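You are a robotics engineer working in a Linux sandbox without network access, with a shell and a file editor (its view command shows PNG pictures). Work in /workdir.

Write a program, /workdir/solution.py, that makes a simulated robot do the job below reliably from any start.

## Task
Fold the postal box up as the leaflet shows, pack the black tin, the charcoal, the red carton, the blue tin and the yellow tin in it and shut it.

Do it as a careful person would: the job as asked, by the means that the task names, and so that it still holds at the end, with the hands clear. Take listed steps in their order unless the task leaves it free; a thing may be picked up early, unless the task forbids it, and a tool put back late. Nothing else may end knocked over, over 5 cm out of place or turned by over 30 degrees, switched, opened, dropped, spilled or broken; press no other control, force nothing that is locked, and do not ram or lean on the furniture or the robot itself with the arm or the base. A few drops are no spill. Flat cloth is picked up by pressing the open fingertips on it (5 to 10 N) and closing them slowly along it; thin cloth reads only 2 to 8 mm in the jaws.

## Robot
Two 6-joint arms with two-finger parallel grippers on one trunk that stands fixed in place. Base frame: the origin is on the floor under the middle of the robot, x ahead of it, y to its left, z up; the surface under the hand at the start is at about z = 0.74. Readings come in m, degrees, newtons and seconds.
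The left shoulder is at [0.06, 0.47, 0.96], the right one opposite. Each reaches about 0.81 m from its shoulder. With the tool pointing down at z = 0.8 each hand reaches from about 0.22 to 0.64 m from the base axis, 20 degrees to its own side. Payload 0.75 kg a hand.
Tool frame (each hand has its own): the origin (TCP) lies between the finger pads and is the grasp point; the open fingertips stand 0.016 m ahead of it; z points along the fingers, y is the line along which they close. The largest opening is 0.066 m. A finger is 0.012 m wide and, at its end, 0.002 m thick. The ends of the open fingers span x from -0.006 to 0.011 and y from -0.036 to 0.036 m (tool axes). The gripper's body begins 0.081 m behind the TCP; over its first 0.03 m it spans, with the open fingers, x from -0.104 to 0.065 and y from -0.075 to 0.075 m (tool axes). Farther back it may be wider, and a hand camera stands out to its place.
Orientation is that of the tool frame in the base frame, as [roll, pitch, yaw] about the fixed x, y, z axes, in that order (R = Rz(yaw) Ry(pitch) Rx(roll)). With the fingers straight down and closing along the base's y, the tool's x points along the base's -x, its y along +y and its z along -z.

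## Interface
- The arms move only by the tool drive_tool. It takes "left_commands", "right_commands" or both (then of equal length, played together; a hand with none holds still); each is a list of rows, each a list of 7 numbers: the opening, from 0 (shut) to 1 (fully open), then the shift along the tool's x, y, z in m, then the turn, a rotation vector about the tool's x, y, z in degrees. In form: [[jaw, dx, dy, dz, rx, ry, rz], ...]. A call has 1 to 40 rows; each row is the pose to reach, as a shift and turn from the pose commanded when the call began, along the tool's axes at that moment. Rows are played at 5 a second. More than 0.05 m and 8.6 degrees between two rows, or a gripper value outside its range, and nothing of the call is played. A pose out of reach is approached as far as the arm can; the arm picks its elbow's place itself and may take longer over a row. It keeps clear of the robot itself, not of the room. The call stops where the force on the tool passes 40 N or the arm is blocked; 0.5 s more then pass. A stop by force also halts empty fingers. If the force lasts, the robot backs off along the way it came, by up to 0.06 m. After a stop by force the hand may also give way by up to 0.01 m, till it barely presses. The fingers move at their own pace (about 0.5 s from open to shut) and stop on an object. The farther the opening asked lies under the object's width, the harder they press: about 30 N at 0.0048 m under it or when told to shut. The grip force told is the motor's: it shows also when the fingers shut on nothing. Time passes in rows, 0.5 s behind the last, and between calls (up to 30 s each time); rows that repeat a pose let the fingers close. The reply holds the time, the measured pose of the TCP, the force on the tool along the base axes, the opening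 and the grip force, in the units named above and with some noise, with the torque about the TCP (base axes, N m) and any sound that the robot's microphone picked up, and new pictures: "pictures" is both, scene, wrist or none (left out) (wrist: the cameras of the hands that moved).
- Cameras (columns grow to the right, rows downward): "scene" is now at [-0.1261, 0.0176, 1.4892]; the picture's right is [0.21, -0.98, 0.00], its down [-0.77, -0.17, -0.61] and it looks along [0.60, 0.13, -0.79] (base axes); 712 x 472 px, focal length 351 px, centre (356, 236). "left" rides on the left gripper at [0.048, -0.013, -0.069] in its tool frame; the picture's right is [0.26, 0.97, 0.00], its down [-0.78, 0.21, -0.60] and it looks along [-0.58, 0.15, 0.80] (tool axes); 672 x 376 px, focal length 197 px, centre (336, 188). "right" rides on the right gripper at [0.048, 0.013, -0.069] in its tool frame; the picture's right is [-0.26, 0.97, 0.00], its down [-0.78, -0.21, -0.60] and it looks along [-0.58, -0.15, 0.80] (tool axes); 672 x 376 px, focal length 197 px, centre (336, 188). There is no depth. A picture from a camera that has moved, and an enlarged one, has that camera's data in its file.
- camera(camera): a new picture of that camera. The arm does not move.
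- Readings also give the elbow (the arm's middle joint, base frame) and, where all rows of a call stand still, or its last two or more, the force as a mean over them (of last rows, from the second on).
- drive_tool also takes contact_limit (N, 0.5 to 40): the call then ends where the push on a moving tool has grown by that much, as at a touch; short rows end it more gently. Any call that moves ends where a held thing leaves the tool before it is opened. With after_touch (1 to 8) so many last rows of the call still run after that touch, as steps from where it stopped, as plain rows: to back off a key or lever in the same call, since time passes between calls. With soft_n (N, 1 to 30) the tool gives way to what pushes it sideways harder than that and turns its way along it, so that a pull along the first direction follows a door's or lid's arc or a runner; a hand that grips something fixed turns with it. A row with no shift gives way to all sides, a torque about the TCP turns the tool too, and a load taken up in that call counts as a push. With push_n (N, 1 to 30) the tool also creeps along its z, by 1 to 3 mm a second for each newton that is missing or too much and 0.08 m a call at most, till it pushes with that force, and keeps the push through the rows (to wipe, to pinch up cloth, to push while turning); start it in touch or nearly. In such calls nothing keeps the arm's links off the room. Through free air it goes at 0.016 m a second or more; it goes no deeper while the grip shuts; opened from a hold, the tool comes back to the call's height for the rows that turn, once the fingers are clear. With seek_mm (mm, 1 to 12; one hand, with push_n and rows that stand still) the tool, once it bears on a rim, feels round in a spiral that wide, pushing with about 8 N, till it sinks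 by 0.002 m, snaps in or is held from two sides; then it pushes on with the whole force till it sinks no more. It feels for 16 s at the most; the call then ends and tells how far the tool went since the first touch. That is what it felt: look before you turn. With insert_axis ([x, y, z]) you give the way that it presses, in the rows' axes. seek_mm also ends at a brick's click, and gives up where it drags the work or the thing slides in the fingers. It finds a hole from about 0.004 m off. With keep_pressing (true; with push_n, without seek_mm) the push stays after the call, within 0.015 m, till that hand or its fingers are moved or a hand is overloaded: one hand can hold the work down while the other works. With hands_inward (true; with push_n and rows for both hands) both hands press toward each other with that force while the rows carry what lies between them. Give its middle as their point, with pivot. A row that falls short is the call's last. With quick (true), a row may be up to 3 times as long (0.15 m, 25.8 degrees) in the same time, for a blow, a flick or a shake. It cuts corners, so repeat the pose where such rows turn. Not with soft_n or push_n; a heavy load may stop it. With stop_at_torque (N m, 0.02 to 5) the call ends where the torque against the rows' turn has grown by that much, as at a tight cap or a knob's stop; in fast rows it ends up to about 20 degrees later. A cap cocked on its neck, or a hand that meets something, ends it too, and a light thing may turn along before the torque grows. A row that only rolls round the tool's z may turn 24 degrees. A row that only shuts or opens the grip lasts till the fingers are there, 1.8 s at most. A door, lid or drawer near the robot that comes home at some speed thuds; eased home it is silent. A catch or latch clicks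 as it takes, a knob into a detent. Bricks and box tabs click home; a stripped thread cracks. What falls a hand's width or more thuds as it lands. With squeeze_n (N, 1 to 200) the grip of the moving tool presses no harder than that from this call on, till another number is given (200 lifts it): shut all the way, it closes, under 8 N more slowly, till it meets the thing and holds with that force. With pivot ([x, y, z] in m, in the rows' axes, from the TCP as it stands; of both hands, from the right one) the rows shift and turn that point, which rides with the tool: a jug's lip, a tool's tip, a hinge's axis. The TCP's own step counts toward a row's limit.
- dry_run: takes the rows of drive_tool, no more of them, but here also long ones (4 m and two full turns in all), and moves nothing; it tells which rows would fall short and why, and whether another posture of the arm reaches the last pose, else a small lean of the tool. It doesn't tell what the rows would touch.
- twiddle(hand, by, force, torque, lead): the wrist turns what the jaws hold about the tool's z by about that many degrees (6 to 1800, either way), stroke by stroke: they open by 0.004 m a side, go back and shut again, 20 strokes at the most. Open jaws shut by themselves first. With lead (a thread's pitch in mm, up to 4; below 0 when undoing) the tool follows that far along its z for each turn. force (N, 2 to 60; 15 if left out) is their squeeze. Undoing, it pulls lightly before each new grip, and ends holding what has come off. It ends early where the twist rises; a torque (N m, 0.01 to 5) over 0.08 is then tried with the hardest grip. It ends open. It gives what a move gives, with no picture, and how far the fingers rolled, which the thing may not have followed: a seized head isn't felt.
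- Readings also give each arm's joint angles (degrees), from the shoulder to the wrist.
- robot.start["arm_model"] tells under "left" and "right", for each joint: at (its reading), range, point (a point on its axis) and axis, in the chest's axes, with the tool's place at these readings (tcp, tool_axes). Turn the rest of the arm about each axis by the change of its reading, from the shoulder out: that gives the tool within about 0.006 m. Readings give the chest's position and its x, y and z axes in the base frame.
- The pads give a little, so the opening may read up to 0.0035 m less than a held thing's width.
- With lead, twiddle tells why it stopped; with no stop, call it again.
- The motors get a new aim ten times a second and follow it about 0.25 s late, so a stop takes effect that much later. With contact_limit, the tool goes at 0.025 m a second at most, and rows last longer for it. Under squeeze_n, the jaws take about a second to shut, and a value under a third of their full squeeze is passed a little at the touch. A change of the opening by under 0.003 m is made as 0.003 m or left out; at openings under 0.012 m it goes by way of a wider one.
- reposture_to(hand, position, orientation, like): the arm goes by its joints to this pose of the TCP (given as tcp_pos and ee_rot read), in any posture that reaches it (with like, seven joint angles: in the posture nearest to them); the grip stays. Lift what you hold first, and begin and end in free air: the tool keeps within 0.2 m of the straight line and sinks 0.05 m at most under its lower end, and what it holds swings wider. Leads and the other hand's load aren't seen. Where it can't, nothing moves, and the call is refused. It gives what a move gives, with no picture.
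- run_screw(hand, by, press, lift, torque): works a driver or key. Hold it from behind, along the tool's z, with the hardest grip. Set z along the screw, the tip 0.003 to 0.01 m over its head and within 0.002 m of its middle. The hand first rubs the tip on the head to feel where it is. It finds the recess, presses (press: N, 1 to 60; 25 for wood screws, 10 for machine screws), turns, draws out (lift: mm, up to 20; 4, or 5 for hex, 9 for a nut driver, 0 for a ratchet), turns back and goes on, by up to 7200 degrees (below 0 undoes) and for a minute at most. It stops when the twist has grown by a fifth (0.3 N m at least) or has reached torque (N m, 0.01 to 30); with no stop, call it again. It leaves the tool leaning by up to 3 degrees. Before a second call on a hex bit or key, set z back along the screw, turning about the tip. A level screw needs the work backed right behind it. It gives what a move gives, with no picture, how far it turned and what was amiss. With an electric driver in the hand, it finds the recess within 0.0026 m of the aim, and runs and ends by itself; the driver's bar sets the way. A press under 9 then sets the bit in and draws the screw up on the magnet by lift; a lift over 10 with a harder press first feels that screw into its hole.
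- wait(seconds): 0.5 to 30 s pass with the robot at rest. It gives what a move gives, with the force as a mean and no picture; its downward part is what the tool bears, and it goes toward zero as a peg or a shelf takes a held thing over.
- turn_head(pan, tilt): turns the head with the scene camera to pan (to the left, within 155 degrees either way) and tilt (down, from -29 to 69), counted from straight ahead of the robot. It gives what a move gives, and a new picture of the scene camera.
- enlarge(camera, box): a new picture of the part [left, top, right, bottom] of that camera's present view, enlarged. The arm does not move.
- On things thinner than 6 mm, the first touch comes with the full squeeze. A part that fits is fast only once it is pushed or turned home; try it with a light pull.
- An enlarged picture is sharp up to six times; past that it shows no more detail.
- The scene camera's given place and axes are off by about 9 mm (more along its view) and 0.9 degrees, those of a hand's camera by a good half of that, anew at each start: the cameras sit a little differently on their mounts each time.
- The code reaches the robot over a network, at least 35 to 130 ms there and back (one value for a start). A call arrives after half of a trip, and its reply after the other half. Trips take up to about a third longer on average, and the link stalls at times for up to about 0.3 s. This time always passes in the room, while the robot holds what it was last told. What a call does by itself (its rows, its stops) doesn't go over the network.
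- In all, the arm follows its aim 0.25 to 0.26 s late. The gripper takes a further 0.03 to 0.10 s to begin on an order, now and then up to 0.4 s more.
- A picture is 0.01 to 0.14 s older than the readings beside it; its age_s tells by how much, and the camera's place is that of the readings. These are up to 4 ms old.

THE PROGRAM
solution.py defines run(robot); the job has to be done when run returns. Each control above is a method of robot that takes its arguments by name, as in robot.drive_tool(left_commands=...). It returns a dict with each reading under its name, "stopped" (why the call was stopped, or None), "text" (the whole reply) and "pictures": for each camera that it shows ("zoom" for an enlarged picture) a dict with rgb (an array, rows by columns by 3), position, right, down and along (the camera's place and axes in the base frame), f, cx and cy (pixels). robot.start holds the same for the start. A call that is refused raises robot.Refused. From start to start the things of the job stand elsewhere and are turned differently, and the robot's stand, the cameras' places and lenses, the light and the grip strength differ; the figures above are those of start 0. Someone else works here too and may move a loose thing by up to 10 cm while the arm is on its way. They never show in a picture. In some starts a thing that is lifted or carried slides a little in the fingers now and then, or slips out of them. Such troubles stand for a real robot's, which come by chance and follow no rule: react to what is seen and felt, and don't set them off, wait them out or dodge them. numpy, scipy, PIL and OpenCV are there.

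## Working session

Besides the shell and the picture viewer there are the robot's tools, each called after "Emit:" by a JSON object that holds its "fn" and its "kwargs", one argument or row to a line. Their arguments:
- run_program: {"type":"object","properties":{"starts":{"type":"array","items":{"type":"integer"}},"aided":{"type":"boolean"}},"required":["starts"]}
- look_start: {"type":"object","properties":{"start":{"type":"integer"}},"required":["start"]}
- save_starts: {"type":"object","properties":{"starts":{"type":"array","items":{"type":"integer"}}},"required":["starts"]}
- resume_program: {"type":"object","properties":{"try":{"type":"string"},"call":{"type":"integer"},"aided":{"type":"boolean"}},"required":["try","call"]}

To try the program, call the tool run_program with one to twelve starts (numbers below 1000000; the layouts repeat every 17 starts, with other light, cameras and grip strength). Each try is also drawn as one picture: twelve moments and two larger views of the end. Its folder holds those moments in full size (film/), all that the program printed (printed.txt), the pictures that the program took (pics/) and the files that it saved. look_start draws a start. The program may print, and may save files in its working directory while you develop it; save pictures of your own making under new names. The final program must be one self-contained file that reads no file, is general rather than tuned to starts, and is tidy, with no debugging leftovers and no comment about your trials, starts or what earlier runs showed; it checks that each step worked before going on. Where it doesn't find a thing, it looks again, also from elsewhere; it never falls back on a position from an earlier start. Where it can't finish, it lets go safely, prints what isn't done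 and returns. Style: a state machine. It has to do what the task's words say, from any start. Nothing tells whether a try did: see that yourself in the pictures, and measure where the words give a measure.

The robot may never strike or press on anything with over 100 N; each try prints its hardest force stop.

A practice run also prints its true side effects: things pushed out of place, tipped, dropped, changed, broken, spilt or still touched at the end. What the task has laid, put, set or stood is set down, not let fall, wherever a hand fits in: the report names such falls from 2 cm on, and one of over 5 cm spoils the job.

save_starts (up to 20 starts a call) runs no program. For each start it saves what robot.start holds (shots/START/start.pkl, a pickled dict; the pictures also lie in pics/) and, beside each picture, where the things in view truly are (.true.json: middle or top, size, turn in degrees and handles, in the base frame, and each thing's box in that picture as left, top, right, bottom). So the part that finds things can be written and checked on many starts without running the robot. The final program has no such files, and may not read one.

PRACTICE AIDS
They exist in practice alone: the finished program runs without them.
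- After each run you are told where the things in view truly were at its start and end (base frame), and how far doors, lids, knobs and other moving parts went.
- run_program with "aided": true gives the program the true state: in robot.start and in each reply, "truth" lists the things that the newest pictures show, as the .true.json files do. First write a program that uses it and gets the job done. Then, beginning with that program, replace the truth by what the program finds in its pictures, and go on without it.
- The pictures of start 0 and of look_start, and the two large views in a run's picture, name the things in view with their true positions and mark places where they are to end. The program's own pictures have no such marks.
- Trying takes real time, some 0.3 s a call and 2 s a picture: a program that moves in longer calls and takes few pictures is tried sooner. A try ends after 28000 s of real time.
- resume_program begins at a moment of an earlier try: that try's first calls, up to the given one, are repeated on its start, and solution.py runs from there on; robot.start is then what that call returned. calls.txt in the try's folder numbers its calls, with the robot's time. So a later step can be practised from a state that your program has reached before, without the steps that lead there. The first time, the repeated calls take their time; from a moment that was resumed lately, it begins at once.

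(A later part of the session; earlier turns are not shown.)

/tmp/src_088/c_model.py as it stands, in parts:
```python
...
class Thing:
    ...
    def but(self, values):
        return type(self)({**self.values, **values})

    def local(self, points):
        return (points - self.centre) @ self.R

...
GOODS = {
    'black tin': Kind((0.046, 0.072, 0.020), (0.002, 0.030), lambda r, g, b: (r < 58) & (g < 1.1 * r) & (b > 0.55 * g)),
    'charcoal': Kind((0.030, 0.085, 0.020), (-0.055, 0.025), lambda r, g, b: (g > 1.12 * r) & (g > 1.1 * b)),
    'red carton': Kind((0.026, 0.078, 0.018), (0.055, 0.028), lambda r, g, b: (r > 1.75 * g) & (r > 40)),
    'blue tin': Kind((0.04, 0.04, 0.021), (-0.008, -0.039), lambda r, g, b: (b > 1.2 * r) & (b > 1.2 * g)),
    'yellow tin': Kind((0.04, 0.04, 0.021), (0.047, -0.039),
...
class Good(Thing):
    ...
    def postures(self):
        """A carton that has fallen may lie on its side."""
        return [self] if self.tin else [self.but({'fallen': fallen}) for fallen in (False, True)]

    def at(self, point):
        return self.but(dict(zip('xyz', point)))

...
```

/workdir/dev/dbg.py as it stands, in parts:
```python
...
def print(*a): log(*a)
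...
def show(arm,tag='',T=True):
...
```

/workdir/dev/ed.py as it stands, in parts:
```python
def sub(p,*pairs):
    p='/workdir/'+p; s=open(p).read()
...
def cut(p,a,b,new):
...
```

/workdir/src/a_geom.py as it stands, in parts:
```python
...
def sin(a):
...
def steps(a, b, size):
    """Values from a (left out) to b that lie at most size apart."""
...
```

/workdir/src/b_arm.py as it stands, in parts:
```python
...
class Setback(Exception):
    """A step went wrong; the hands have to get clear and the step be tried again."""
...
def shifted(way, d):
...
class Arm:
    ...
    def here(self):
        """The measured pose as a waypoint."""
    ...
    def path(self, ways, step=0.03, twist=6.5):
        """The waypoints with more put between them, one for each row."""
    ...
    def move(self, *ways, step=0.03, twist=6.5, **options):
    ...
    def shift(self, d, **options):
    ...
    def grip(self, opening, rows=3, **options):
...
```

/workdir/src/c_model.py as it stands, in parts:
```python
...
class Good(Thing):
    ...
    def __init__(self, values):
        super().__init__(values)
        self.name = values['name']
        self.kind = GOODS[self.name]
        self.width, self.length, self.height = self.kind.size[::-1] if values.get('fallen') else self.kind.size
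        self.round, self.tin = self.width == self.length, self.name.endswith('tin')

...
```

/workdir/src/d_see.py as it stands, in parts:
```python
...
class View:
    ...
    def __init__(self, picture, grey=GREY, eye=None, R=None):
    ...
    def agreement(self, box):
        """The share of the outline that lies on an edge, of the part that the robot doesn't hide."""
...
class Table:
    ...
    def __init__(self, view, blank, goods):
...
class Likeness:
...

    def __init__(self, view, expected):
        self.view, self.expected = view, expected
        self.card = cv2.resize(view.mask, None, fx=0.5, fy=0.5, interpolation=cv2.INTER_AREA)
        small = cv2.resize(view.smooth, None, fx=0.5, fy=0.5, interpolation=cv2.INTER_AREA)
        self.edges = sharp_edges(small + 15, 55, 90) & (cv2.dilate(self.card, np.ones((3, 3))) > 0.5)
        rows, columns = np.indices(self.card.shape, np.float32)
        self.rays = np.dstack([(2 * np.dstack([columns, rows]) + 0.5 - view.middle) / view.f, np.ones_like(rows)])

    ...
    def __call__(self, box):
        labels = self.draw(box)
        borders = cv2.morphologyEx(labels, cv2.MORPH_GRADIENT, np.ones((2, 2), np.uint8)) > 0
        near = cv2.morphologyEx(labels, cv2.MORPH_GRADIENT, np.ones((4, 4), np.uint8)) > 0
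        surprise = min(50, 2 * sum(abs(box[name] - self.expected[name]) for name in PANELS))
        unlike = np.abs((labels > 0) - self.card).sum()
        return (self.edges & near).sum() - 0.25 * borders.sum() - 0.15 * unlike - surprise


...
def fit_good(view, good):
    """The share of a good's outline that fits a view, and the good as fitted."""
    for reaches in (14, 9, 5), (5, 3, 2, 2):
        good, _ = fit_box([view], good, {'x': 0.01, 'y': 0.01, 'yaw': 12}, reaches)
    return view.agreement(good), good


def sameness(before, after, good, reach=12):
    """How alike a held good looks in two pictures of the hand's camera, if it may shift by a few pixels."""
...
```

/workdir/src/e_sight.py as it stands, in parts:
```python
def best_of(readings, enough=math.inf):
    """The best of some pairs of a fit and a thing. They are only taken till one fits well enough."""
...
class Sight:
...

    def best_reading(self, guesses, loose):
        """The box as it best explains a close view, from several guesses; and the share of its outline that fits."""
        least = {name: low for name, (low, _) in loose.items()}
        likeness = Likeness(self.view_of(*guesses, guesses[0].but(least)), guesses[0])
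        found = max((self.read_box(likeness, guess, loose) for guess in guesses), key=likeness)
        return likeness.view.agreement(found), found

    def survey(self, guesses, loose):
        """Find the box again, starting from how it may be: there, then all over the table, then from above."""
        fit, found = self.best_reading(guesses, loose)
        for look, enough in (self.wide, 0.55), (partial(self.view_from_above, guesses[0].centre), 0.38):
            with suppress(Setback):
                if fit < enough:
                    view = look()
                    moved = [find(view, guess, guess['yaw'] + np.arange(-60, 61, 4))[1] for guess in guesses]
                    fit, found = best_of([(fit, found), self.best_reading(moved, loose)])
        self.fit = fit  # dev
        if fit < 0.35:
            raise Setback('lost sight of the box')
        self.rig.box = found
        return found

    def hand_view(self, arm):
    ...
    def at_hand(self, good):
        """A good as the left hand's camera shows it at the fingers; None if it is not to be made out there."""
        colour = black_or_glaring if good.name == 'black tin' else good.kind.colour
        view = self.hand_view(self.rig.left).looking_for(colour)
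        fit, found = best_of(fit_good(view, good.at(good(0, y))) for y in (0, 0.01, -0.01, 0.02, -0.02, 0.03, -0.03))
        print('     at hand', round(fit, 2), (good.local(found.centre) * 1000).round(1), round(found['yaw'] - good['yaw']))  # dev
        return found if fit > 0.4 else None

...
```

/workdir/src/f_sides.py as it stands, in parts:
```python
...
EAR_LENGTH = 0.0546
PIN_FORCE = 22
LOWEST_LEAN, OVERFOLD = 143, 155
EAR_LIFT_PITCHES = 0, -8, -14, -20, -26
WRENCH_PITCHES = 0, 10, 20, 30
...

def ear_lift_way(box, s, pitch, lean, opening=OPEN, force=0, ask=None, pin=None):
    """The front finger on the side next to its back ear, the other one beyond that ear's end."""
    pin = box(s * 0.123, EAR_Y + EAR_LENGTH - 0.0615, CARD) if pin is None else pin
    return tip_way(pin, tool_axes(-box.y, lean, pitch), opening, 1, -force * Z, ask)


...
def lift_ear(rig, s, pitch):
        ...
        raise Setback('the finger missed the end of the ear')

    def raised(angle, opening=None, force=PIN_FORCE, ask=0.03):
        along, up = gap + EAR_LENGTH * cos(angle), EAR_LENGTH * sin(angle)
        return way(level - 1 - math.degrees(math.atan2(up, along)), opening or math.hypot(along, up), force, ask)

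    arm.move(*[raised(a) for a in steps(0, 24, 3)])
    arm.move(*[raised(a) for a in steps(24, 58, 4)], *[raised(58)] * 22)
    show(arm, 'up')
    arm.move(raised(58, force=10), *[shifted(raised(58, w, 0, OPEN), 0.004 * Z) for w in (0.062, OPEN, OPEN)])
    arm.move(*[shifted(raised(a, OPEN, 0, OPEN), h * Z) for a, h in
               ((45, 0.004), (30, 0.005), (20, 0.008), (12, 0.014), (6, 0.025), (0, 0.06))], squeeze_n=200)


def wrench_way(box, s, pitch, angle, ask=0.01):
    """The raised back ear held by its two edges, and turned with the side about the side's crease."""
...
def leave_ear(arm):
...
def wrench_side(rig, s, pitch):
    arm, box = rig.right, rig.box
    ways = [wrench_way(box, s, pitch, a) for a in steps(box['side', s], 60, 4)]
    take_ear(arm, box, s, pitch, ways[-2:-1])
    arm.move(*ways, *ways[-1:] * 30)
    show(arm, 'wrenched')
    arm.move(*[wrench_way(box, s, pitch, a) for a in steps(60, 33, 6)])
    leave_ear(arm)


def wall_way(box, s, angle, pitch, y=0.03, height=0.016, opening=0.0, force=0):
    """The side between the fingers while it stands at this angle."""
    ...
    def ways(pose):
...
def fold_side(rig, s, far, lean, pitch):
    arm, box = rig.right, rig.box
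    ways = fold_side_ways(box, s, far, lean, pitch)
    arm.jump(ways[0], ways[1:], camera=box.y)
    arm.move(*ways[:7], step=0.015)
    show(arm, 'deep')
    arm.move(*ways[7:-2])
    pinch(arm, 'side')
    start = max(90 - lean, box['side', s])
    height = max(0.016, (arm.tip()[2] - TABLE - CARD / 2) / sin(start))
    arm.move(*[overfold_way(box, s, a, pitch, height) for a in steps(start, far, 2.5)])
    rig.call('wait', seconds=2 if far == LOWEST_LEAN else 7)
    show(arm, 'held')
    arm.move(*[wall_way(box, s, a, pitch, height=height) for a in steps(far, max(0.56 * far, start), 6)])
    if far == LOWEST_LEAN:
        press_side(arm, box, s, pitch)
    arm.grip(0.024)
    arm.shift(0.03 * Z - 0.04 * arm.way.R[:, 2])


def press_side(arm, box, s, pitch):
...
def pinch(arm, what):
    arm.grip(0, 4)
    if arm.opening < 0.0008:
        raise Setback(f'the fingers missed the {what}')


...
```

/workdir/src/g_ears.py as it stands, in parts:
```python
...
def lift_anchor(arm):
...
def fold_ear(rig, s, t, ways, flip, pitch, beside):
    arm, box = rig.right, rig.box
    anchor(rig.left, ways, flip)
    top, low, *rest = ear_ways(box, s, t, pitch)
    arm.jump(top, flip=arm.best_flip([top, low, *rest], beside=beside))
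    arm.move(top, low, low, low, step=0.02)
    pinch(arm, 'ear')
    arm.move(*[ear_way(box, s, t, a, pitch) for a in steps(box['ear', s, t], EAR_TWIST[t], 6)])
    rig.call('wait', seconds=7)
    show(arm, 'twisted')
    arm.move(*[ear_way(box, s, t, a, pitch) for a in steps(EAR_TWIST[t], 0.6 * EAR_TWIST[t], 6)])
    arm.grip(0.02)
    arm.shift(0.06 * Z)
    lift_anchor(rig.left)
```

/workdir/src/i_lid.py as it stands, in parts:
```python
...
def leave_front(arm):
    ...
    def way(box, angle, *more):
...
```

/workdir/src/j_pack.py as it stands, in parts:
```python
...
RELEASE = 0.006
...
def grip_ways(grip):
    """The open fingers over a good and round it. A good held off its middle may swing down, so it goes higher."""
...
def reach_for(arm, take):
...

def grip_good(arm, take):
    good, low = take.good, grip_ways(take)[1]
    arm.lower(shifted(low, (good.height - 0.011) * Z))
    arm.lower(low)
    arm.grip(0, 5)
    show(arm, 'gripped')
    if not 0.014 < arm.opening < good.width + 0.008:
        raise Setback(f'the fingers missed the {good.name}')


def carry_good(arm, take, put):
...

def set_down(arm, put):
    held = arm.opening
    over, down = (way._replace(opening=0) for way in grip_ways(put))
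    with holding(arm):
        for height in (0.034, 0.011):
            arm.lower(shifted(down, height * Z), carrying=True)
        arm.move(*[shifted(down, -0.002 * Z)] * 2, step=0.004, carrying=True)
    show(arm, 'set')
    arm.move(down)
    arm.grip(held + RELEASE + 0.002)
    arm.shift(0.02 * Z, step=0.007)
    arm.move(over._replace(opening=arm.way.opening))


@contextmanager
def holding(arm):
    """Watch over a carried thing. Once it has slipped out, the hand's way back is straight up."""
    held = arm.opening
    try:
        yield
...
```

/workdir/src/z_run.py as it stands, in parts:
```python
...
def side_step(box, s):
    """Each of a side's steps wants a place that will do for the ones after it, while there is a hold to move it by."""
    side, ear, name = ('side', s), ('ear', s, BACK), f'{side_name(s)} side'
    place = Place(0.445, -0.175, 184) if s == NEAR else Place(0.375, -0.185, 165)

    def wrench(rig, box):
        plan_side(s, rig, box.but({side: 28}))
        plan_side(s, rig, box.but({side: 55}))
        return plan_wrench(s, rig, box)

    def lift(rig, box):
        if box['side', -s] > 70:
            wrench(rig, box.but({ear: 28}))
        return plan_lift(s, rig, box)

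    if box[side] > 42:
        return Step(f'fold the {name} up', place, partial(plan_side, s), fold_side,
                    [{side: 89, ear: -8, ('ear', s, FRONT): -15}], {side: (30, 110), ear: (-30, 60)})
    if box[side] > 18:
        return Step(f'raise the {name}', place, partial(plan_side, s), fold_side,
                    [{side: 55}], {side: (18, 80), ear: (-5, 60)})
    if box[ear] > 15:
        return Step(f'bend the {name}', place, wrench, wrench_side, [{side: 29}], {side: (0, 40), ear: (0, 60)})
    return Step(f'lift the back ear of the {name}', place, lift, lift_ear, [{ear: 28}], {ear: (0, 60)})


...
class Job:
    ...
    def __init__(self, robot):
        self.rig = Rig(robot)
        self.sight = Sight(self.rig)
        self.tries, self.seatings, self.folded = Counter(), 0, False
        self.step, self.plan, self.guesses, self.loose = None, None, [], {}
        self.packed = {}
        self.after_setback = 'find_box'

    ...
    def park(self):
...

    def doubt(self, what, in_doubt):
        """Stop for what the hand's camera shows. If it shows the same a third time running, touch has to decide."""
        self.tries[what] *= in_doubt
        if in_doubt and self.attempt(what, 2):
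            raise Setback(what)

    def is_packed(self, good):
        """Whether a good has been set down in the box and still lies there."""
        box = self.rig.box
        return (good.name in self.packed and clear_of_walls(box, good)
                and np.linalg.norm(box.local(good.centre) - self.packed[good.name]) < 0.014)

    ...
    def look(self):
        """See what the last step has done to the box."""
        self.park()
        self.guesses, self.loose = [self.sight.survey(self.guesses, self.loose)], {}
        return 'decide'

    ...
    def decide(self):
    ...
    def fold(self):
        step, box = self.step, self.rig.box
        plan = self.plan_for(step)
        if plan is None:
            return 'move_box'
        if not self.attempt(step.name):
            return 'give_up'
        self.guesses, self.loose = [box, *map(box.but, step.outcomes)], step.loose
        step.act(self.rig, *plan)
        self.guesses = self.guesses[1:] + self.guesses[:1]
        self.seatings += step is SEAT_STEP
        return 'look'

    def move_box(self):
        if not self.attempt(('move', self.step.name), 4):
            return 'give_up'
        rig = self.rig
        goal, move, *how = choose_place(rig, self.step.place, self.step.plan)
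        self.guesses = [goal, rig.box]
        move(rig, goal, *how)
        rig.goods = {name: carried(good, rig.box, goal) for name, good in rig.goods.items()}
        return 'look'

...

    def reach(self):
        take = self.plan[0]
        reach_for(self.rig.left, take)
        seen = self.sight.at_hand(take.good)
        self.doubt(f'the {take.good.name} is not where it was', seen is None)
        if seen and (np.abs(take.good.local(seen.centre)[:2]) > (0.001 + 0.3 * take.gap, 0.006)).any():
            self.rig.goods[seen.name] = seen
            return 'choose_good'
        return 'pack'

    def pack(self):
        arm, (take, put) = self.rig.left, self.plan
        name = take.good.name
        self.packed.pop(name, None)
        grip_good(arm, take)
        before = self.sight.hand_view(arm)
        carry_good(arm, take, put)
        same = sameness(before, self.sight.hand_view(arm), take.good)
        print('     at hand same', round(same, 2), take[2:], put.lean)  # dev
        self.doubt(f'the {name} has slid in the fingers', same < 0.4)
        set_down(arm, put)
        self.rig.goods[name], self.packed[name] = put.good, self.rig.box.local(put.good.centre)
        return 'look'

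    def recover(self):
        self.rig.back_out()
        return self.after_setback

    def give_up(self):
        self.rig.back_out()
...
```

View /tmp/a.png

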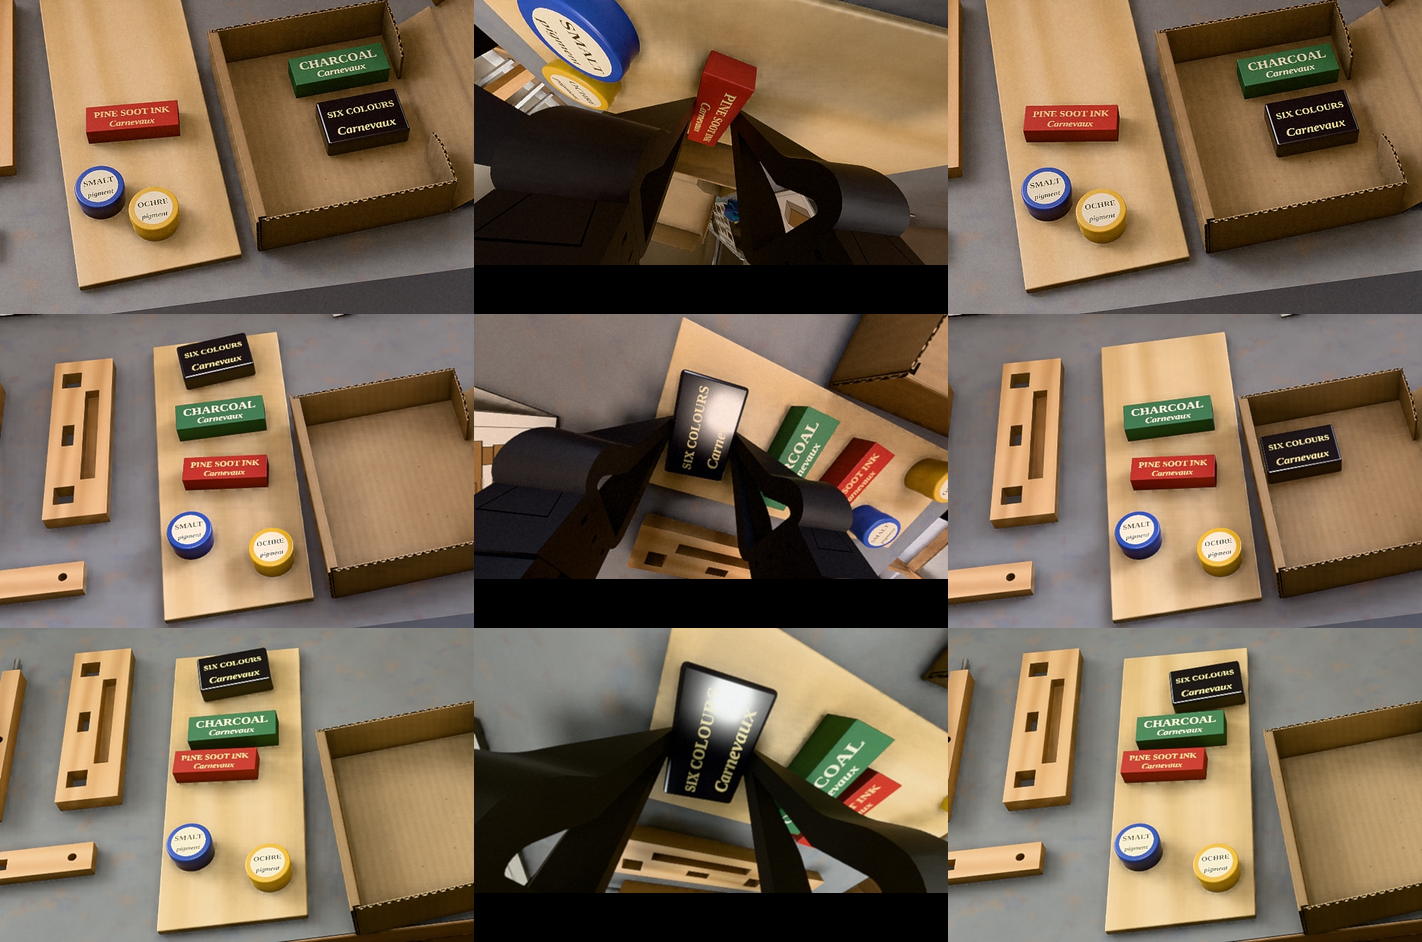

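```bash
cd /workdir && cat dev/ed.py; cp -r src bak/src_092; cat src/h_front.py src/i_lid.py src/k_shut.py
```

```text
def sub(p,*pairs):
    p='/workdir/'+p; s=open(p).read()
    for a,b in pairs:
        assert s.count(a)==1,(p,a,s.count(a)); s=s.replace(a,b)
    open(p,'w').write(s)
def cut(p,a,b,new):
    p='/workdir/'+p; s=open(p).read(); i=s.index(a); j=len(s) if b is None else s.index(b,i); open(p,'w').write(s[:i]+new+s[j:])


# ----------------------------------------------------------- the front wall
# The right hand lifts the box by a side so that a finger of the left hand gets under the front strip and sweeps it
# up and over. Then the left hand pushes the strip down inside the box, straddles the wall and squeezes the tabs home.

# The angles of the strip's three creases, and the force that it takes to hold them.
SWEEP = [(16, 3, 3, 2), (35, 6, 5, 3), (50, 8, 6, 4), (65, 10, 7, 5), (80, 11, 8, 6), (90, 15, 9, 8), (90, 30, 10, 8),
         (90, 48, 11, 9), (90, 66, 12, 10), (90, 84, 13, 11)]
SPRING_BACK = [(88, 72, 10, 8), (78, 64, 6, 5), (66, 56, 3, 2), (52, 48, 0, 0), (40, 40, 0, 0)]
TUCK = [(66, 56, 3, 2), (78, 66, 6, 5), (88, 80, 10, 8), (90, 90, 13, 11), (90, 92, 24, 12), (90, 90, 38, 9),
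        (90, 86, 54, 6), (90, 80, 70, 4), (90, 74, 88, 2), (90, 70, 104, 0)]
DOUBLE_WALL, ROLL_UP, ROLL_DOWN = 0.0096, 6.5, -8
HOLDS = [(NEAR, 0.025, 20), (NEAR, 0.04, 20), (NEAR, 0.03, 30), (NEAR, 0.02, 38)]


def on_strip(box, x, along, front, top, inner, force):
    """A spot on the outside of the inner wall, and the push there."""
    strip = box.but({'front': front, 'top': top, 'inner': inner})
    return strip.on('inner', x, INNER_Y - along, -CARD / 2), force * strip.frame('inner')[0][:, 2]


def keep_off_plate(*boxes):
    """The robot's plate overhangs the table; card that is raised under it gets caught."""
    for box in boxes:
        x, _, z = np.vstack(box.pieces()).T
        if ((x < PLATE_EDGE - 0.004) & (z > TABLE + 0.05)).any():
            raise Setback('the card is too near the robot')


def hoisted(box, share=1.0):
    return box.but({'z': TABLE + 0.06 * share, 'roll': -6.5 * share})


def sweep_ways(box, x, heading):
    """The lower fingertip goes in under the strip, along SWEEP, and back out."""
    R, ways = tool_axes(turn(Z, heading) @ box.y, 47), []
    for stage in SWEEP + SPRING_BACK:
        spot, push = on_strip(box, x, 0.025, *stage)
        ways.append(tip_way(spot, R, OPEN, -1, push))
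    first = ways[0]._replace(wrench=NO_WRENCH)
    return [shifted(first, -0.065 * box.y + 0.04 * Z), shifted(first, -0.045 * box.y + 0.004 * Z), first, *ways,
            shifted(ways[-1], 0.05 * Z - 0.03 * box.y)]


def tuck_ways(box, x, pitch):
    """The front fingertip pushes the strip over and down; the other finger closes in on the wall from outside."""
    start, _ = on_strip(box, x, 0.033, box['front'], box['top'], box['inner'], 0)
    ways = [tip_way(start - 0.022 * box.y + h * Z, tool_axes(box.y, 10, pitch), OPEN, 1) for h in (0.05, 0)]
    for stage in TUCK:
        spot, push = on_strip(box, x, 0.033, *stage)
        lean = np.interp(stage[2], (38, 88), (10, -2))
        gap = (spot - box(0, -HALF_Y - CARD / 2)) @ box.y / cos(lean)
        opening = min(OPEN, gap + np.interp(stage[2], (10, 13, 24, 38), (0.03, 0.02, 0.006, 0)))
        pinching = np.interp(stage[2], (22, 60), (0, 1))
        ways.append(tip_way(spot, tool_axes(box.y, lean, pitch), opening, 1, push - pinching * (push @ box.y) * box.y,
                            opening - 0.003 * pinching))
    return ways + [rolled(ways[-1], box, ROLL_DOWN, 8)]


def rolled(way, box, angle, force=0, ask=0.0):
    """The fingers rolled about the wall that they hold; over 0 this lifts the inner one."""
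    return tip_way(way.p + way.R @ TIP, turn(box.x, angle) @ way.R, 0, force=-force * Z, ask=ask)


def plan_pair(rig, box, ways_for, options, holds, places):
    """The left hand's waypoints and flip, and how the right one holds the box at each of these places meanwhile."""
    left, right = rig.left, rig.right

    def held(hold):
        return [hold_way(box, *hold, force=12), hold_way(box, *hold, rise=0.065), *[hold_way(b, *hold) for b in places]]

    holds = [hold for hold in holds if right.can(held(hold), NOBODY)]
    for option in options if holds else ():
        ways = ways_for(box, *option)
        for flip in FLIPS:
            if left.strain(ways[::2], flip, NOBODY) <= 0:
                beside = left.body_along(ways[::2], flip)
                for hold in holds:
                    if right.can(held(hold), beside):
                        return ways, flip, hold, beside
    raise Setback('the front wall is out of reach')


def plan_sweep(rig, box):
    keep_off_plate(hoisted(box))
    return plan_pair(rig, box, sweep_ways, itertools.product((0.065, 0.045), (22, 10, 34)), HOLDS, [hoisted(box)])


def plan_tuck(rig, box):
    return plan_pair(rig, box, tuck_ways, itertools.product((0.015, -0.015, 0.035), (10, 20, 30, 38)),
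                     [*HOLDS, (FAR, 0.03, 15)], [])


def sweep_front(rig, ways, flip, hold, beside):
    left, right, box = rig.left, rig.right, rig.box
    entry, sweep, back = ways[:3], ways[3:3 + len(SWEEP)], ways[3 + len(SWEEP):]
    left.jump(entry[0], flip=flip)
    take_side(right, box, *hold, beside=beside)
    right.move(*[hold_way(hoisted(box, k), *hold) for k in steps(0, 1, 0.2)])
    left.move(*entry, entry[-1], step=0.015)
    show(left, 'under')
    right.move(*[hold_way(hoisted(box, k), *hold, force=12 * (1 - k)) for k in steps(1, 0, 0.125)])
    left.move(*sweep, step=0.006)
    rig.call('wait', seconds=5)
    show(left, 'over')
    left.move(*back, step=0.012)
    show(left, 'back')
    leave_side(right)


def squeeze_wall(arm, box):
    """Close on the double wall. Rolling one way lifts the tabs over the floor, rolling back sinks them."""
    R, roll, sinkings = arm.way.R, 0, 0
    for _ in range(8):
        arm.grip(0, 4)
        way = tip_way(arm.tip(), R, 0)
        if arm.opening > DOUBLE_WALL + 0.0012:
            arm.move(*[rolled(way, box, a) for a in (*steps(roll, ROLL_UP, 1.5), *[ROLL_UP] * 12)])
            roll = ROLL_UP
            show(arm, 'rolled up')
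        if arm.opening < DOUBLE_WALL - 0.003:
            break
        closed = arm.opening <= DOUBLE_WALL + 0.0012
        if closed:
            arm.move(*[rolled(way, box, a, 8) for a in (*steps(roll, ROLL_DOWN, 1.5), *[ROLL_DOWN] * 6)])
            show(arm, 'rolled down')
            arm.move(arm.way._replace(wrench=NO_WRENCH))
            sinkings += 1
            if arm.rig.clicks or sinkings == 3:
                return
        roll = ROLL_UP if closed else 0
        arm.grip(arm.opening + 0.005)
        arm.move(rolled(way, box, roll, ask=arm.way.opening), twist=3)
    raise Setback('the tabs did not go into their slots')


def tuck_front(rig, ways, flip, hold, beside):
    left, right, box = rig.left, rig.right, rig.box
    take_side(right, box, *hold, beside=beside)
    right.move(hold_way(box, *hold, force=6), hold_way(box, *hold, force=12))
    left.jump(ways[0], flip=flip)
    left.move(*ways[:2], step=0.015)
    left.move(*ways[2:6], step=0.005)
    show(left, 'over')
    left.move(*ways[6:9], step=0.003)
    show(left, 'half')
    left.move(*ways[9:-1], step=0.003)
    show(left, 'down')
    squeeze_wall(left, box)
    left.grip(0.022)
    left.shift(0.08 * Z)
    leave_side(right)


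def seat_ways(box, heading, force):
    """The flat back of the lower finger on top of the wall."""
    R = tool_axes(turn(Z, heading) @ box.y, 52)
    return [tip_way(box(0.015, -0.062, 0.0504 + rise), R, OPEN, -1, push * unit(0.25 * box.y - Z))
            for rise, push in ((0.04, 0), (0.004, 0), (0, force / 3), (0, force / 1.5), (0, force))]


def plan_seat(rig, box):
    """Tabs that have not clicked yet need the harder push."""
    force = 20 if rig.clicks else 27
    return rig.left.first_that_fits(list, [seat_ways(box, heading, force) for heading in (10, 20, 0)]),


def seat_front(rig, ways):
    arm = rig.left
    arm.jump(ways[0], ways)
    show(arm, 'before')
    arm.move(*ways, *ways[-1:] * 12, step=0.015)
    show(arm, 'seated')
    arm.move(*ways[::-1], step=0.015)
    show(arm, 'after')


# ------------------------------------------------------------------ the lid
# The left hand holds the tray by its front wall while the right one raises the lid and twists its wings and flap in.

GRASPS = [(x, pitch, lean) for lean in (0, 5) for x in (0.0, 0.04) for pitch in (10, 20, 30)]
FLAP_GRIPS = (0, 20), (0, 30), (0.03, 15), (0, 10), (-0.04, 20)
TIPPING = 15

# The angles of the back wall's crease and the lid's, and the force that it takes to hold them.
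RAISE = [(11, 6, 0), (22, 8, 2), (34, 8, 2), (48, 8, 2), (62, 8, 2), (76, 8, 2), (90, 14, 2), (90, 32, 2),
         (78, 22, 1), (62, 15, 0), (42, 8, 0)]


def grasp_way(box, x, pitch, lean, opening=0.0, rise=0.0, force=0):
    """The double front wall between the fingers."""
    R = box.R @ tool_axes(Y, lean, pitch)
    return tip_way(box(x, -HALF_Y + 0.0033, 0.014 + rise), R, opening, force=-force * Z)


def grasp_ways(box, grasp):
    return [grasp_way(box, *grasp, 0.032, 0.06), grasp_way(box, *grasp, 0.032), grasp_way(box, *grasp, force=14)]


def take_front(arm, box, grasp, flip):
    top, low, _ = grasp_ways(box, grasp)
    arm.jump(top, flip=flip)
    arm.move(top, low, low, low, step=0.02)
    arm.grip(0, 4)
    if not DOUBLE_WALL - 0.004 < arm.opening < DOUBLE_WALL + 0.004:
        raise Setback('the fingers missed the front wall')


def leave_front(arm):
    arm.move(arm.way._replace(wrench=NO_WRENCH))
    arm.grip(0.028)
    arm.shift(0.07 * Z)


def plan_lid(rig, box, ways_for, options, places=()):
    """The right hand's waypoints and flip, and the left hand's grasp and flip, also for these places of the box."""
    left, right = rig.left, rig.right
    for grasp, left_flip in itertools.product(GRASPS, FLIPS):
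        held = grasp_ways(box, grasp) + [grasp_way(b, *grasp) for b in places]
        if left.strain(held, left_flip, NOBODY) <= 0:
            beside = left.body_along(held[2:], left_flip)
            for option in options:
                ways = ways_for(box, *option)
                for flip in FLIPS:
                    if right.strain(ways, flip, beside) <= 0:
                        return ways, flip, grasp, left_flip
            break
    raise Setback('the lid is out of reach')


def tipped(box, angle):
    """The box tipped up on the lower edge of its front wall."""
    edge = HALF_Y + CARD / 2
    x, y, z = box(0, edge * (cos(angle) - 1), edge * sin(angle))
    return box.but({'x': x, 'y': y, 'z': z, 'roll': angle})


def raise_ways(box, x, heading):
    """The lower fingertip goes in under the flap, swings the back wall upright, and comes back out."""
    R, ways = tool_axes(turn(Z, heading) @ -box.y, 55), []
    for back, lid, force in RAISE:
        lifted = box.but({'back': back, 'lid': lid})
        ways.append(tip_way(lifted.on('flap', x, FLAP_Y + 0.01, -CARD / 2), R, OPEN, -1,
                            force * lifted.frame('flap')[0][:, 2]))
    return [shifted(ways[0], 0.1 * box.y + 0.02 * Z), shifted(ways[0], 0.085 * box.y), *ways,
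            shifted(ways[-1], 0.04 * box.y + 0.02 * Z)]


def plan_raise(rig, box):
    keep_off_plate(box.but({'back': 25, 'lid': 8}))
    options = list(itertools.product((-0.04, 0), (0, -20, 20, -40)))
    return plan_lid(rig, box, raise_ways, options, [tipped(box, TIPPING)])


def raise_lid(rig, ways, flip, grasp, left_flip):
    left, right, box = rig.left, rig.right, rig.box
    take_front(left, box, grasp, left_flip)
    right.jump(ways[0], flip=flip)
    left.move(*[grasp_way(tipped(box, a), *grasp) for a in steps(0, TIPPING, 3)])
    right.move(*ways[:3], ways[2], step=0.015)
    show(right, 'under')
    left.move(*[grasp_way(tipped(box, a), *grasp, force=14 * (1 - a / TIPPING)) for a in steps(TIPPING, 0, 2)])
    show(left, 'lowered')
    right.move(*ways[3:10], step=0.015)
    rig.call('wait', seconds=5)
    show(right, 'up')
    right.move(*ways[10:], step=0.02)
    leave_front(left)


def twist_way(box, name, spot, inward, angle, opening=0.0, rise=0.0):
    """A wing or the flap between the fingers. On the flat blank, their tips are at the spot and they point inward."""
    R, p = box.but({name: angle}).frame(name)
    return tip_way(p + R @ (spot - rise * inward), R @ np.column_stack([np.cross(Z, inward), Z, inward]), opening)


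def twist_ways(box, name, spot, inward, far, back):
    """Take hold, lean the lid to this angle of the back wall, fold far, let it spring back, and let go."""
    start, rest, leaning = box[name], 0.62 * far, box.but({'back': back})

    def way(box, angle, *more):
        return twist_way(box, name, spot, inward, angle, *more)

    there = [way(box.but({'back': a}), start) for a in np.linspace(box['back'], back, 4)[1:]]
    home = [way(box.but({'back': a}), rest) for a in np.linspace(back, box['back'], 4)[1:]]
    return [way(box, start, 0.034, 0.055), way(box, start, 0.034), *there,
            *[way(leaning, a) for a in np.linspace(start, far, 13)[1:]],
            *[way(leaning, a) for a in np.linspace(far, rest, 5)[1:]], *home, way(box, rest, 0.024, 0.05)]


def wing_ways(box, s, pitch, back):
    return twist_ways(box, ('wing', s), np.array([s * (LID_X + 0.026), 0.249, 0]),
                      np.array([-s * sin(pitch), -cos(pitch), 0]), 158, back)


def flap_ways(box, x, pitch, back):
    return twist_ways(box, 'flap', np.array([x, FLAP_Y + 0.013, 0]), np.array([-sin(pitch), -cos(pitch), 0]), 118, back)


def plan_wing(s, rig, box):
    return plan_lid(rig, box, wing_ways, [(s, pitch, back) for pitch in (30, 22, 15) for back in (box['back'], 66)])


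def plan_flap(rig, box):
    return plan_lid(rig, box, flap_ways, [(*grip, box['back'] + more) for more in (0, -12, 12) for grip in FLAP_GRIPS])


def twist(rig, ways, flip, grasp, left_flip):
    left, right = rig.left, rig.right
    take_front(left, rig.box, grasp, left_flip)
    left.move(grasp_way(rig.box, *grasp, force=7), grasp_way(rig.box, *grasp, force=14))
    right.jump(ways[0], flip=flip)
    right.move(ways[0], *ways[1:2] * 3, step=0.02)
    right.grip(0, 4)
    show(right, 'pinched')
    if right.opening < 0.0008:
        raise Setback('the fingers missed the lid')
    right.move(*ways[2:11], step=0.015)
    show(right, 'half')
    right.move(*ways[11:17], step=0.015)
    rig.call('wait', seconds=7)
    show(right, 'twisted')
    right.move(*ways[17:-1], step=0.015)
    right.grip(0.024)
    right.move(ways[-1])
    leave_front(left)


# ------------------------------------------------------------------ shutting
# The right hand pushes the lid over, then bears on it with one finger and backs the box with the other,
# while a finger of the left hand pushes the flap in behind the front wall.

def on_lid(box, x, along, lid, back=90):
    """A spot on the outside of the lid, and the lid's inward normal."""
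    lidded = box.but({'back': back, 'lid': lid})
    return lidded.on('lid', x, LID_Y + along, -CARD / 2), lidded.frame('lid')[0][:, 2]


def swing_ways(box, x, pitch):
    """The shut fingers swing the lid up and forward, and open."""
    ways = []
    for back, lid, along, lean, opening, force in (
            (box['back'] - 14, box['lid'], 0.07, 62, 0, 0), (box['back'], box['lid'], 0.07, 62, 0, 0),
            (62, 15, 0.07, 60, 0, 1.5), (78, 19, 0.068, 57, 0, 2.5), (90, 25, 0.065, 52, 0, 4),
            (90, 38, 0.061, 44, 0, 5), (90, 43, 0.059, 38, OPEN, 5)):
        spot, normal = on_lid(box, x, along, lid, back)
        ways.append(tip_way(spot, tool_axes(-box.y, lean, pitch), opening, 1, force * normal))
    return [shifted(ways[0], 0.05 * box.y), *ways]


def clamp_way(box, x, pitch, lid, force=5, backing=0):
    """The front finger on the lid and the other one behind the back wall."""
    spot, normal = on_lid(box, x, 0.058, lid)
    lean = math.degrees(math.acos((box(0, HALF_Y + 0.0025) - spot) @ box.y / OPEN))
    return tip_way(spot, tool_axes(-box.y, lean, pitch), OPEN, 1, force * normal - backing * box.y)


def flap_way(box, heading, lid, flap, force=0):
    tucked = box.but({'back': 90, 'lid': lid, 'flap': flap})
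    return tip_way(tucked.on('flap', 0, FLAP_Y + 0.027, -CARD / 2), tool_axes(turn(Z, heading) @ box.y, 50), 0, 0,
                   force * tucked.frame('flap')[0][:, 2])


def stop_ways(box, heading):
    """The shut fingers in front of the front wall, to keep the box from sliding."""
    low = tip_way(box(0, -HALF_Y - 0.003, 0.028), tool_axes(turn(Z, heading) @ box.y, 50), 0)
    return [shifted(low, -0.04 * box.y + 0.04 * Z), shifted(low, -0.03 * box.y), low]


def plan_shut(rig, box):
    left, right = rig.left, rig.right
    for heading, left_flip in itertools.product((0, 12, 24), FLIPS):
        pushing = stop_ways(box, heading) + [flap_way(box, heading, 70, a, 7) for a in (30, 106)]
        if left.strain(pushing, left_flip, NOBODY) <= 0:
            beside = left.body_along(pushing[-1:], left_flip)
            for x, pitch, flip in itertools.product((0, -0.04, 0.03), (0, 10, -10, 16), FLIPS):
                ways = swing_ways(box, x, pitch) + [clamp_way(box, x, pitch, a, 12) for a in (52, 70, 90)]
                if right.strain(ways, flip, beside) <= 0:
                    return heading, left_flip, x, pitch, flip
    raise Setback('the lid is out of reach')


def shut_lid(rig, heading, left_flip, x, pitch, flip):
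    left, right, box = rig.left, rig.right, rig.box
    stop, swing = stop_ways(box, heading), swing_ways(box, x, pitch)

    def clamp(*a):
        return clamp_way(box, x, pitch, *a)

    def push(*a):
        return flap_way(box, heading, *a)

    left.jump(stop[0], flip=left_flip)
    left.move(stop[0], *stop, step=0.015)
    right.jump(swing[0], flip=flip)
    right.move(swing[0], swing[0], *swing[:-1], step=0.012)
    show(right, 'swung')
    right.move(swing[-1], swing[-1], twist=0.7)
    show(right, 'opened')
    right.move(*[clamp(a) for a in steps(48, 70, 2)], clamp(70))
    show(right, 'clamped')
    left.move(stop[1], *[shifted(push(70, 30), -d * box.y - h * Z) for d, h in ((0.03, 0.02), (0.01, 0), (0, 0))],
              step=0.015)
    show(left, 'before')
    shares = np.linspace(0, 1, 8)
    rig.follow({left: [push(70, a) for a in (40, 50, 58)] + [push(70, 62 + 44 * k, 7 * k) for k in (*shares, 1, 1)],
                right: [clamp(70)] * 3 + [clamp(70, 5 + 2 * k, 5 * k) for k in shares]})
    show(left, 'pushed'); show(right, 'pushed', False)
    rig.follow({left: [push(min(a, 77), 106 - 0.6 * (a - 70), 7) for a in steps(70, 81, 1)],
                right: [clamp(a, 7 + 0.4 * (a - 70), 5) for a in (*steps(70, 81, 1), 81, 81)]})
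    show(left, 'in'); show(right, 'in', False)
    eased = left.way._replace(wrench=NO_WRENCH)
    rig.follow({left: [shifted(eased, k * (0.4 * Z - box.y)) for k in (0.003, 0.012, 0.03, 0.05)],
                right: [clamp(81, 11, b) for b in (2, 0)]})
    show(right, 'left gone')
    right.move(*[clamp(a, 12) for a in steps(81, 88, 1.5)])
    rig.call('wait', seconds=7)
    show(right, 'down')
    right.move(*[shifted(clamp(90, 0), d * box.y + h * Z) for d, h in ((0, 0), (0.006, 0.006), (0.04, 0.07))],
               step=0.015)
```

```bash
cd /workdir && cat runs/08[5-9]*/log.txt | grep -- "twisted" | sed 's/.* w //' | awk '{print $1}' | sort -n | awk '{a[NR]=$1} END{print NR, a[1],a[2],a[3],a[int(NR/2)],a[NR]}'
python3 - <<'E'
import sys; sys.path.insert(0,'dev')
from ed import *
sub('src/f_sides.py',
("PIN_FORCE = 22\n","PIN_FORCE = 22\nTHINNEST = 0.0008\n"),
("""def ear_lift_way(box""","""def confirm(rig, held, what):
    \"\"\"End a fold once the hands are clear. It has failed if the card left the fingers on the way.\"\"\"
    rig.trail = []
    if not held:
        raise Setback(f'the {what} slipped from the fingers')


def ear_lift_way(box"""),
("""    show(arm, 'up')
""","""    show(arm, 'up')
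    held = arm.opening > 0.045
"""),
("""(6, 0.025), (0, 0.06))], squeeze_n=200)
""","""(6, 0.025), (0, 0.06))], squeeze_n=200)
    confirm(rig, held, 'ear')
"""),
("""    show(arm, 'wrenched')
    arm.move(*[wrench_way(box, s, pitch, a) for a in steps(60, 33, 6)])
    leave_ear(arm)
""","""    show(arm, 'wrenched')
    held = arm.opening > 0.036
    arm.move(*[wrench_way(box, s, pitch, a) for a in steps(60, 33, 6)])
    leave_ear(arm)
    confirm(rig, held, 'ear')
"""),
("""    show(arm, 'held')
""","""    show(arm, 'held')
    held = arm.opening > THINNEST
"""),
("""    if far == LOWEST_LEAN:
        press_side""","""    if held and far == LOWEST_LEAN:
        press_side"""),
("""    arm.shift(0.03 * Z - 0.04 * arm.way.R[:, 2])
""","""    arm.shift(0.03 * Z - 0.04 * arm.way.R[:, 2])
    confirm(rig, held, 'side')
"""),
("    if arm.opening < 0.0008:","    if arm.opening < THINNEST:"))
sub('src/g_ears.py',
("""    show(arm, 'twisted')
""","""    show(arm, 'twisted')
    held = arm.opening > THINNEST
"""),
("""    lift_anchor(rig.left)
""","""    lift_anchor(rig.left)
    confirm(rig, held, 'ear')
"""))
sub('src/i_lid.py',
("""    right.grip(0, 4)
    show(right, 'pinched')
    if right.opening < 0.0008:
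        raise Setback('the fingers missed the lid')
""","""    pinch(right, 'lid')
    show(right, 'pinched')
"""),
("""    show(right, 'twisted')
""","""    show(right, 'twisted')
    held = right.opening > THINNEST
"""),
("""    right.move(ways[-1])
    leave_front(left)
""","""    right.move(ways[-1])
    leave_front(left)
    confirm(rig, held, 'lid')
"""))
sub('src/d_see.py',
("""    def __init__(self, view, expected):
        self.view, self.expected = view, expected
""","""    def __init__(self, view, expected, head_start=0):
        self.view, self.expected, self.head_start = view, expected, head_start
"""),
("surprise = min(50, ","surprise = min(self.head_start, "),
("""    \"\"\"The share of a good's outline that fits a view, and the good as fitted.\"\"\"
""","""    \"\"\"The share of a good's outline that fits a view, less for an unlikely posture, and the good as fitted.\"\"\"
"""),
("    return view.agreement(good), good\n","    return view.agreement(good) - 0.1 * good.fallen, good\n"))
sub('src/c_model.py',
("""        self.kind = GOODS[self.name]
        self.width, self.length, self.height = self.kind.size[::-1] if values.get('fallen') else self.kind.size
""","""        self.kind, self.fallen = GOODS[self.name], values.get('fallen', False)
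        self.width, self.length, self.height = self.kind.size[::-1] if self.fallen else self.kind.size
"""))
sub('src/e_sight.py',
("def best_reading(self, guesses, loose):","def best_reading(self, guesses, loose, head_start):"),
("guesses[0].but(least)), guesses[0])","guesses[0].but(least)), guesses[0], head_start)"),
("def survey(self, guesses, loose):","def survey(self, guesses, loose, head_start=0):"),
("= self.best_reading(guesses, loose)","= self.best_reading(guesses, loose, head_start)"),
("self.best_reading(moved, loose)]","self.best_reading(moved, loose, head_start)]"),
("""best_of(fit_good(view, good.at(good(0, y))) for y in (0, 0.01, -0.01, 0.02, -0.02, 0.03, -0.03))
""","""best_of(fit_good(view, posture.at(good(0, y))) for posture in good.postures()
                             for y in (0, 0.01, -0.01, 0.02, -0.02, 0.03, -0.03))
"""))
cut('src/z_run.py',"    def doubt(self","    def is_packed",'''    def heed(self, doubt):
        """Whether to stop for a doubt that the hand's camera raises. Every third time, touch has to decide."""
        self.tries[doubt] += 1
        return self.tries[doubt] % 3 > 0

''')
cut('src/z_run.py',"    def reach(self","    def recover",'''    def reach(self):
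        take = self.plan[0]
        name = take.good.name
        reach_for(self.rig.left, take)
        seen = self.sight.at_hand(take.good)
        if seen is None and self.heed(('gone', name)):
            raise Setback(f'the {name} is not where it was')
        if seen and not lies_ready(take, seen) and self.heed(('shifted', name)):
            self.rig.goods[name] = seen
            return 'choose_good'
        return 'pack'

    def pack(self):
        arm, (take, put) = self.rig.left, self.plan
        name = take.good.name
        self.packed.pop(name, None)
        grip_good(arm, take)
        before = self.sight.hand_view(arm)
        carry_good(arm, take, put)
        same = sameness(before, self.sight.hand_view(arm), take.good)
        print('     at hand same', round(same, 2), take[2:], put.lean)  # dev
        if same < 0.4 and self.heed(('slid', name)):
            raise Setback(f'the {name} has slid in the fingers')
        self.rig.goods[name] = put.good
        if set_down(arm, put):
            self.packed[name] = self.rig.box.local(put.good.centre)
        return 'look'

''')
sub('src/z_run.py',
("{side: (30, 110), ear","{side: (18, 110), ear"),("{side: (18, 80), ear","{side: (0, 80), ear"),
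("""        \"\"\"See what the last step has done to the box.\"\"\"
        self.park()
        self.guesses, self.loose = [self.sight.survey(self.guesses, self.loose)], {}
""","""        \"\"\"See what the last step has done to the box. The more setbacks in a row, the less the guesses count.\"\"\"
        self.park()
        head_start = 50 / max(1, self.setbacks) ** 2
        self.guesses, self.loose = [self.sight.survey(self.guesses, self.loose, head_start)], {}
"""),
("self.tries, self.seatings, self.folded = Counter(), 0, False","self.tries, self.setbacks, self.seatings, self.folded = Counter(), 0, 0, False"),
("""        self.guesses = self.guesses[1:] + self.guesses[:1]
""","""        self.guesses, self.setbacks = self.guesses[1:] + self.guesses[:1], 0
"""),
("""        self.guesses = [goal, rig.box]
        move(rig, goal, *how)
""","""        self.guesses, self.loose = [goal, rig.box], self.step.loose
        move(rig, goal, *how)
        self.loose, self.setbacks = {}, 0
"""),
("""    def recover(self):
""","""    def recover(self):
        self.setbacks += 1
"""))
cut('src/j_pack.py',"def set_down","@contextmanager",'''def set_down(arm, put):
    """Lower a good and let go of it once it rests on something; tells whether that was as low as planned."""
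    held = arm.opening
    over, down = (way._replace(opening=0) for way in grip_ways(put))
    with holding(arm):
        for height in (0.034, 0.022, 0.011, -0.002):
            arm.move(*[shifted(down, height * Z)] * 2, step=0.006, carrying=True)
            if arm.here.p[2] - arm.way.p[2] > 0.0045:
                break
    show(arm, 'set')
    short = max(0, arm.here.p[2] - down.p[2] - 0.003)
    arm.move(shifted(down, short * Z))
    arm.grip(held + RELEASE + 0.002)
    arm.shift(0.02 * Z, step=0.007)
    arm.move(over._replace(opening=arm.way.opening))
    return short < 0.007


''')
sub('src/j_pack.py',("def grip_good(arm, take):",'''def lies_ready(take, seen):
    """Whether a good, as the hand's camera shows it, lies so that the open fingers will pass round it."""
    across, along, _ = np.abs(take.good.local(seen.centre))
    turned = 0 if seen.round else abs(sin(seen['yaw'] - take.good['yaw']))
    return seen.fallen == take.good.fallen and across < 0.001 + 0.3 * take.gap and along < 0.006 and turned < 0.15


def grip_good(arm, take):'''))
E
cat runs/08[89]*/log.txt | grep " set l" | awk '{print $4,$5,$6,$7}' | sed 's/[][]/ /g' | awk '{print $3}' | sort -n | awk '{a[NR]=$1} END{print NR, a[1],a[2],a[int(NR/2)],a[NR-1],a[NR]}'; grep -n "Likeness(" src/*.py
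```

```text
147 0.0017 0.0017 0.0017 0.0019 0.0041
65 -0.6 -0.5 1.1 3.3 3.5
src/e_sight.py:52:        likeness = Likeness(self.view_of(*guesses, guesses[0].but(least)), guesses[0], head_start)
src/e_sight.py:203:        if len(shots) < 6 or np.linalg.norm(self.read_box(Likeness(view, box), box, {}).centre - box.centre) > 0.002:
```

```bash
cd /workdir && python3 - <<'E'
import sys; sys.path.insert(0,'dev')
from ed import *
cut('src/j_pack.py',"def set_down","@contextmanager",'''def lower_good(arm, put):
    """Lower a good till it rests on something; tells how far short of its place that is."""
    down = grip_ways(put)[1]._replace(opening=0)
    with holding(arm):
        for height in (0.034, 0.022, 0.011, -0.002):
            arm.move(*[shifted(down, height * Z)] * 2, step=0.006, carrying=True)
            if arm.here.p[2] - arm.way.p[2] > 0.0045:
                break
    show(arm, 'set')
    short = max(0, arm.here.p[2] - down.p[2] - 0.003)
    arm.move(shifted(down, short * Z))
    return short


def leave_good(arm, put):
    arm.grip(arm.opening + RELEASE + 0.002)
    arm.shift(0.02 * Z, step=0.007)
    arm.move(grip_ways(put)[0]._replace(opening=arm.way.opening))


''')
sub('src/z_run.py',("""        self.rig.goods[name] = put.good
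        if set_down(arm, put):
            self.packed[name] = self.rig.box.local(put.good.centre)
""","""        short = lower_good(arm, put)
        if short > 0.025 or short > 0.005 and self.heed(('blocked', name)):
            raise Setback(f'something is in the way of the {name}')
        leave_good(arm, put)
        self.rig.goods[name], self.packed[name] = put.good, self.rig.box.local(put.good.centre)
"""),
("Whether to stop for a doubt that the hand's camera raises. Every third time, touch has to decide.","Whether to stop for a doubt about a good. One that keeps coming back is overruled every third time."))
E
python3 dev/mk.py final && python3 dev/lint.py; python3 dev/mk.py dev/full.py; cat dev/lg.sh dev/pk.sh
```

```text
once only: []
frame 643 {'name'}
undefined: set()
long: [] lines 2565
#!/bin/bash
d=$(ls -d /workdir/runs/${1:-}* | tail -1); echo $d
sed -E 's/ (earNb|earFb|earNf|earFf|sideN|sideF)=8[0-9.]+//g; s/ +/ /g' $d/log.txt | cut -c1-${2:-170}
for d in /workdir/runs/$1*; do echo "== $d"; grep -E 'at hand|TRUE good|== reach|SETBACK|in box' $d/log.txt | sed -n '/== reach/,$p' | sed -E "s/ +/ /g; s/\['.*//; s/TRUE good-tip/T/; s/== reach pack the//; s/at hand/H/; s/\. / /g; s/\.\]/]/g; s/\[ /[/g; s/ tilt 0//; s/err.*//" | awk '/^\[[0-9]+\]/ {printf "\n"} / in box/ {k=$1 $2; if (seen[k]==$0) next; seen[k]=$0} {printf "%s;", $0}' | cut -c1-${2:-300}; echo; done
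```

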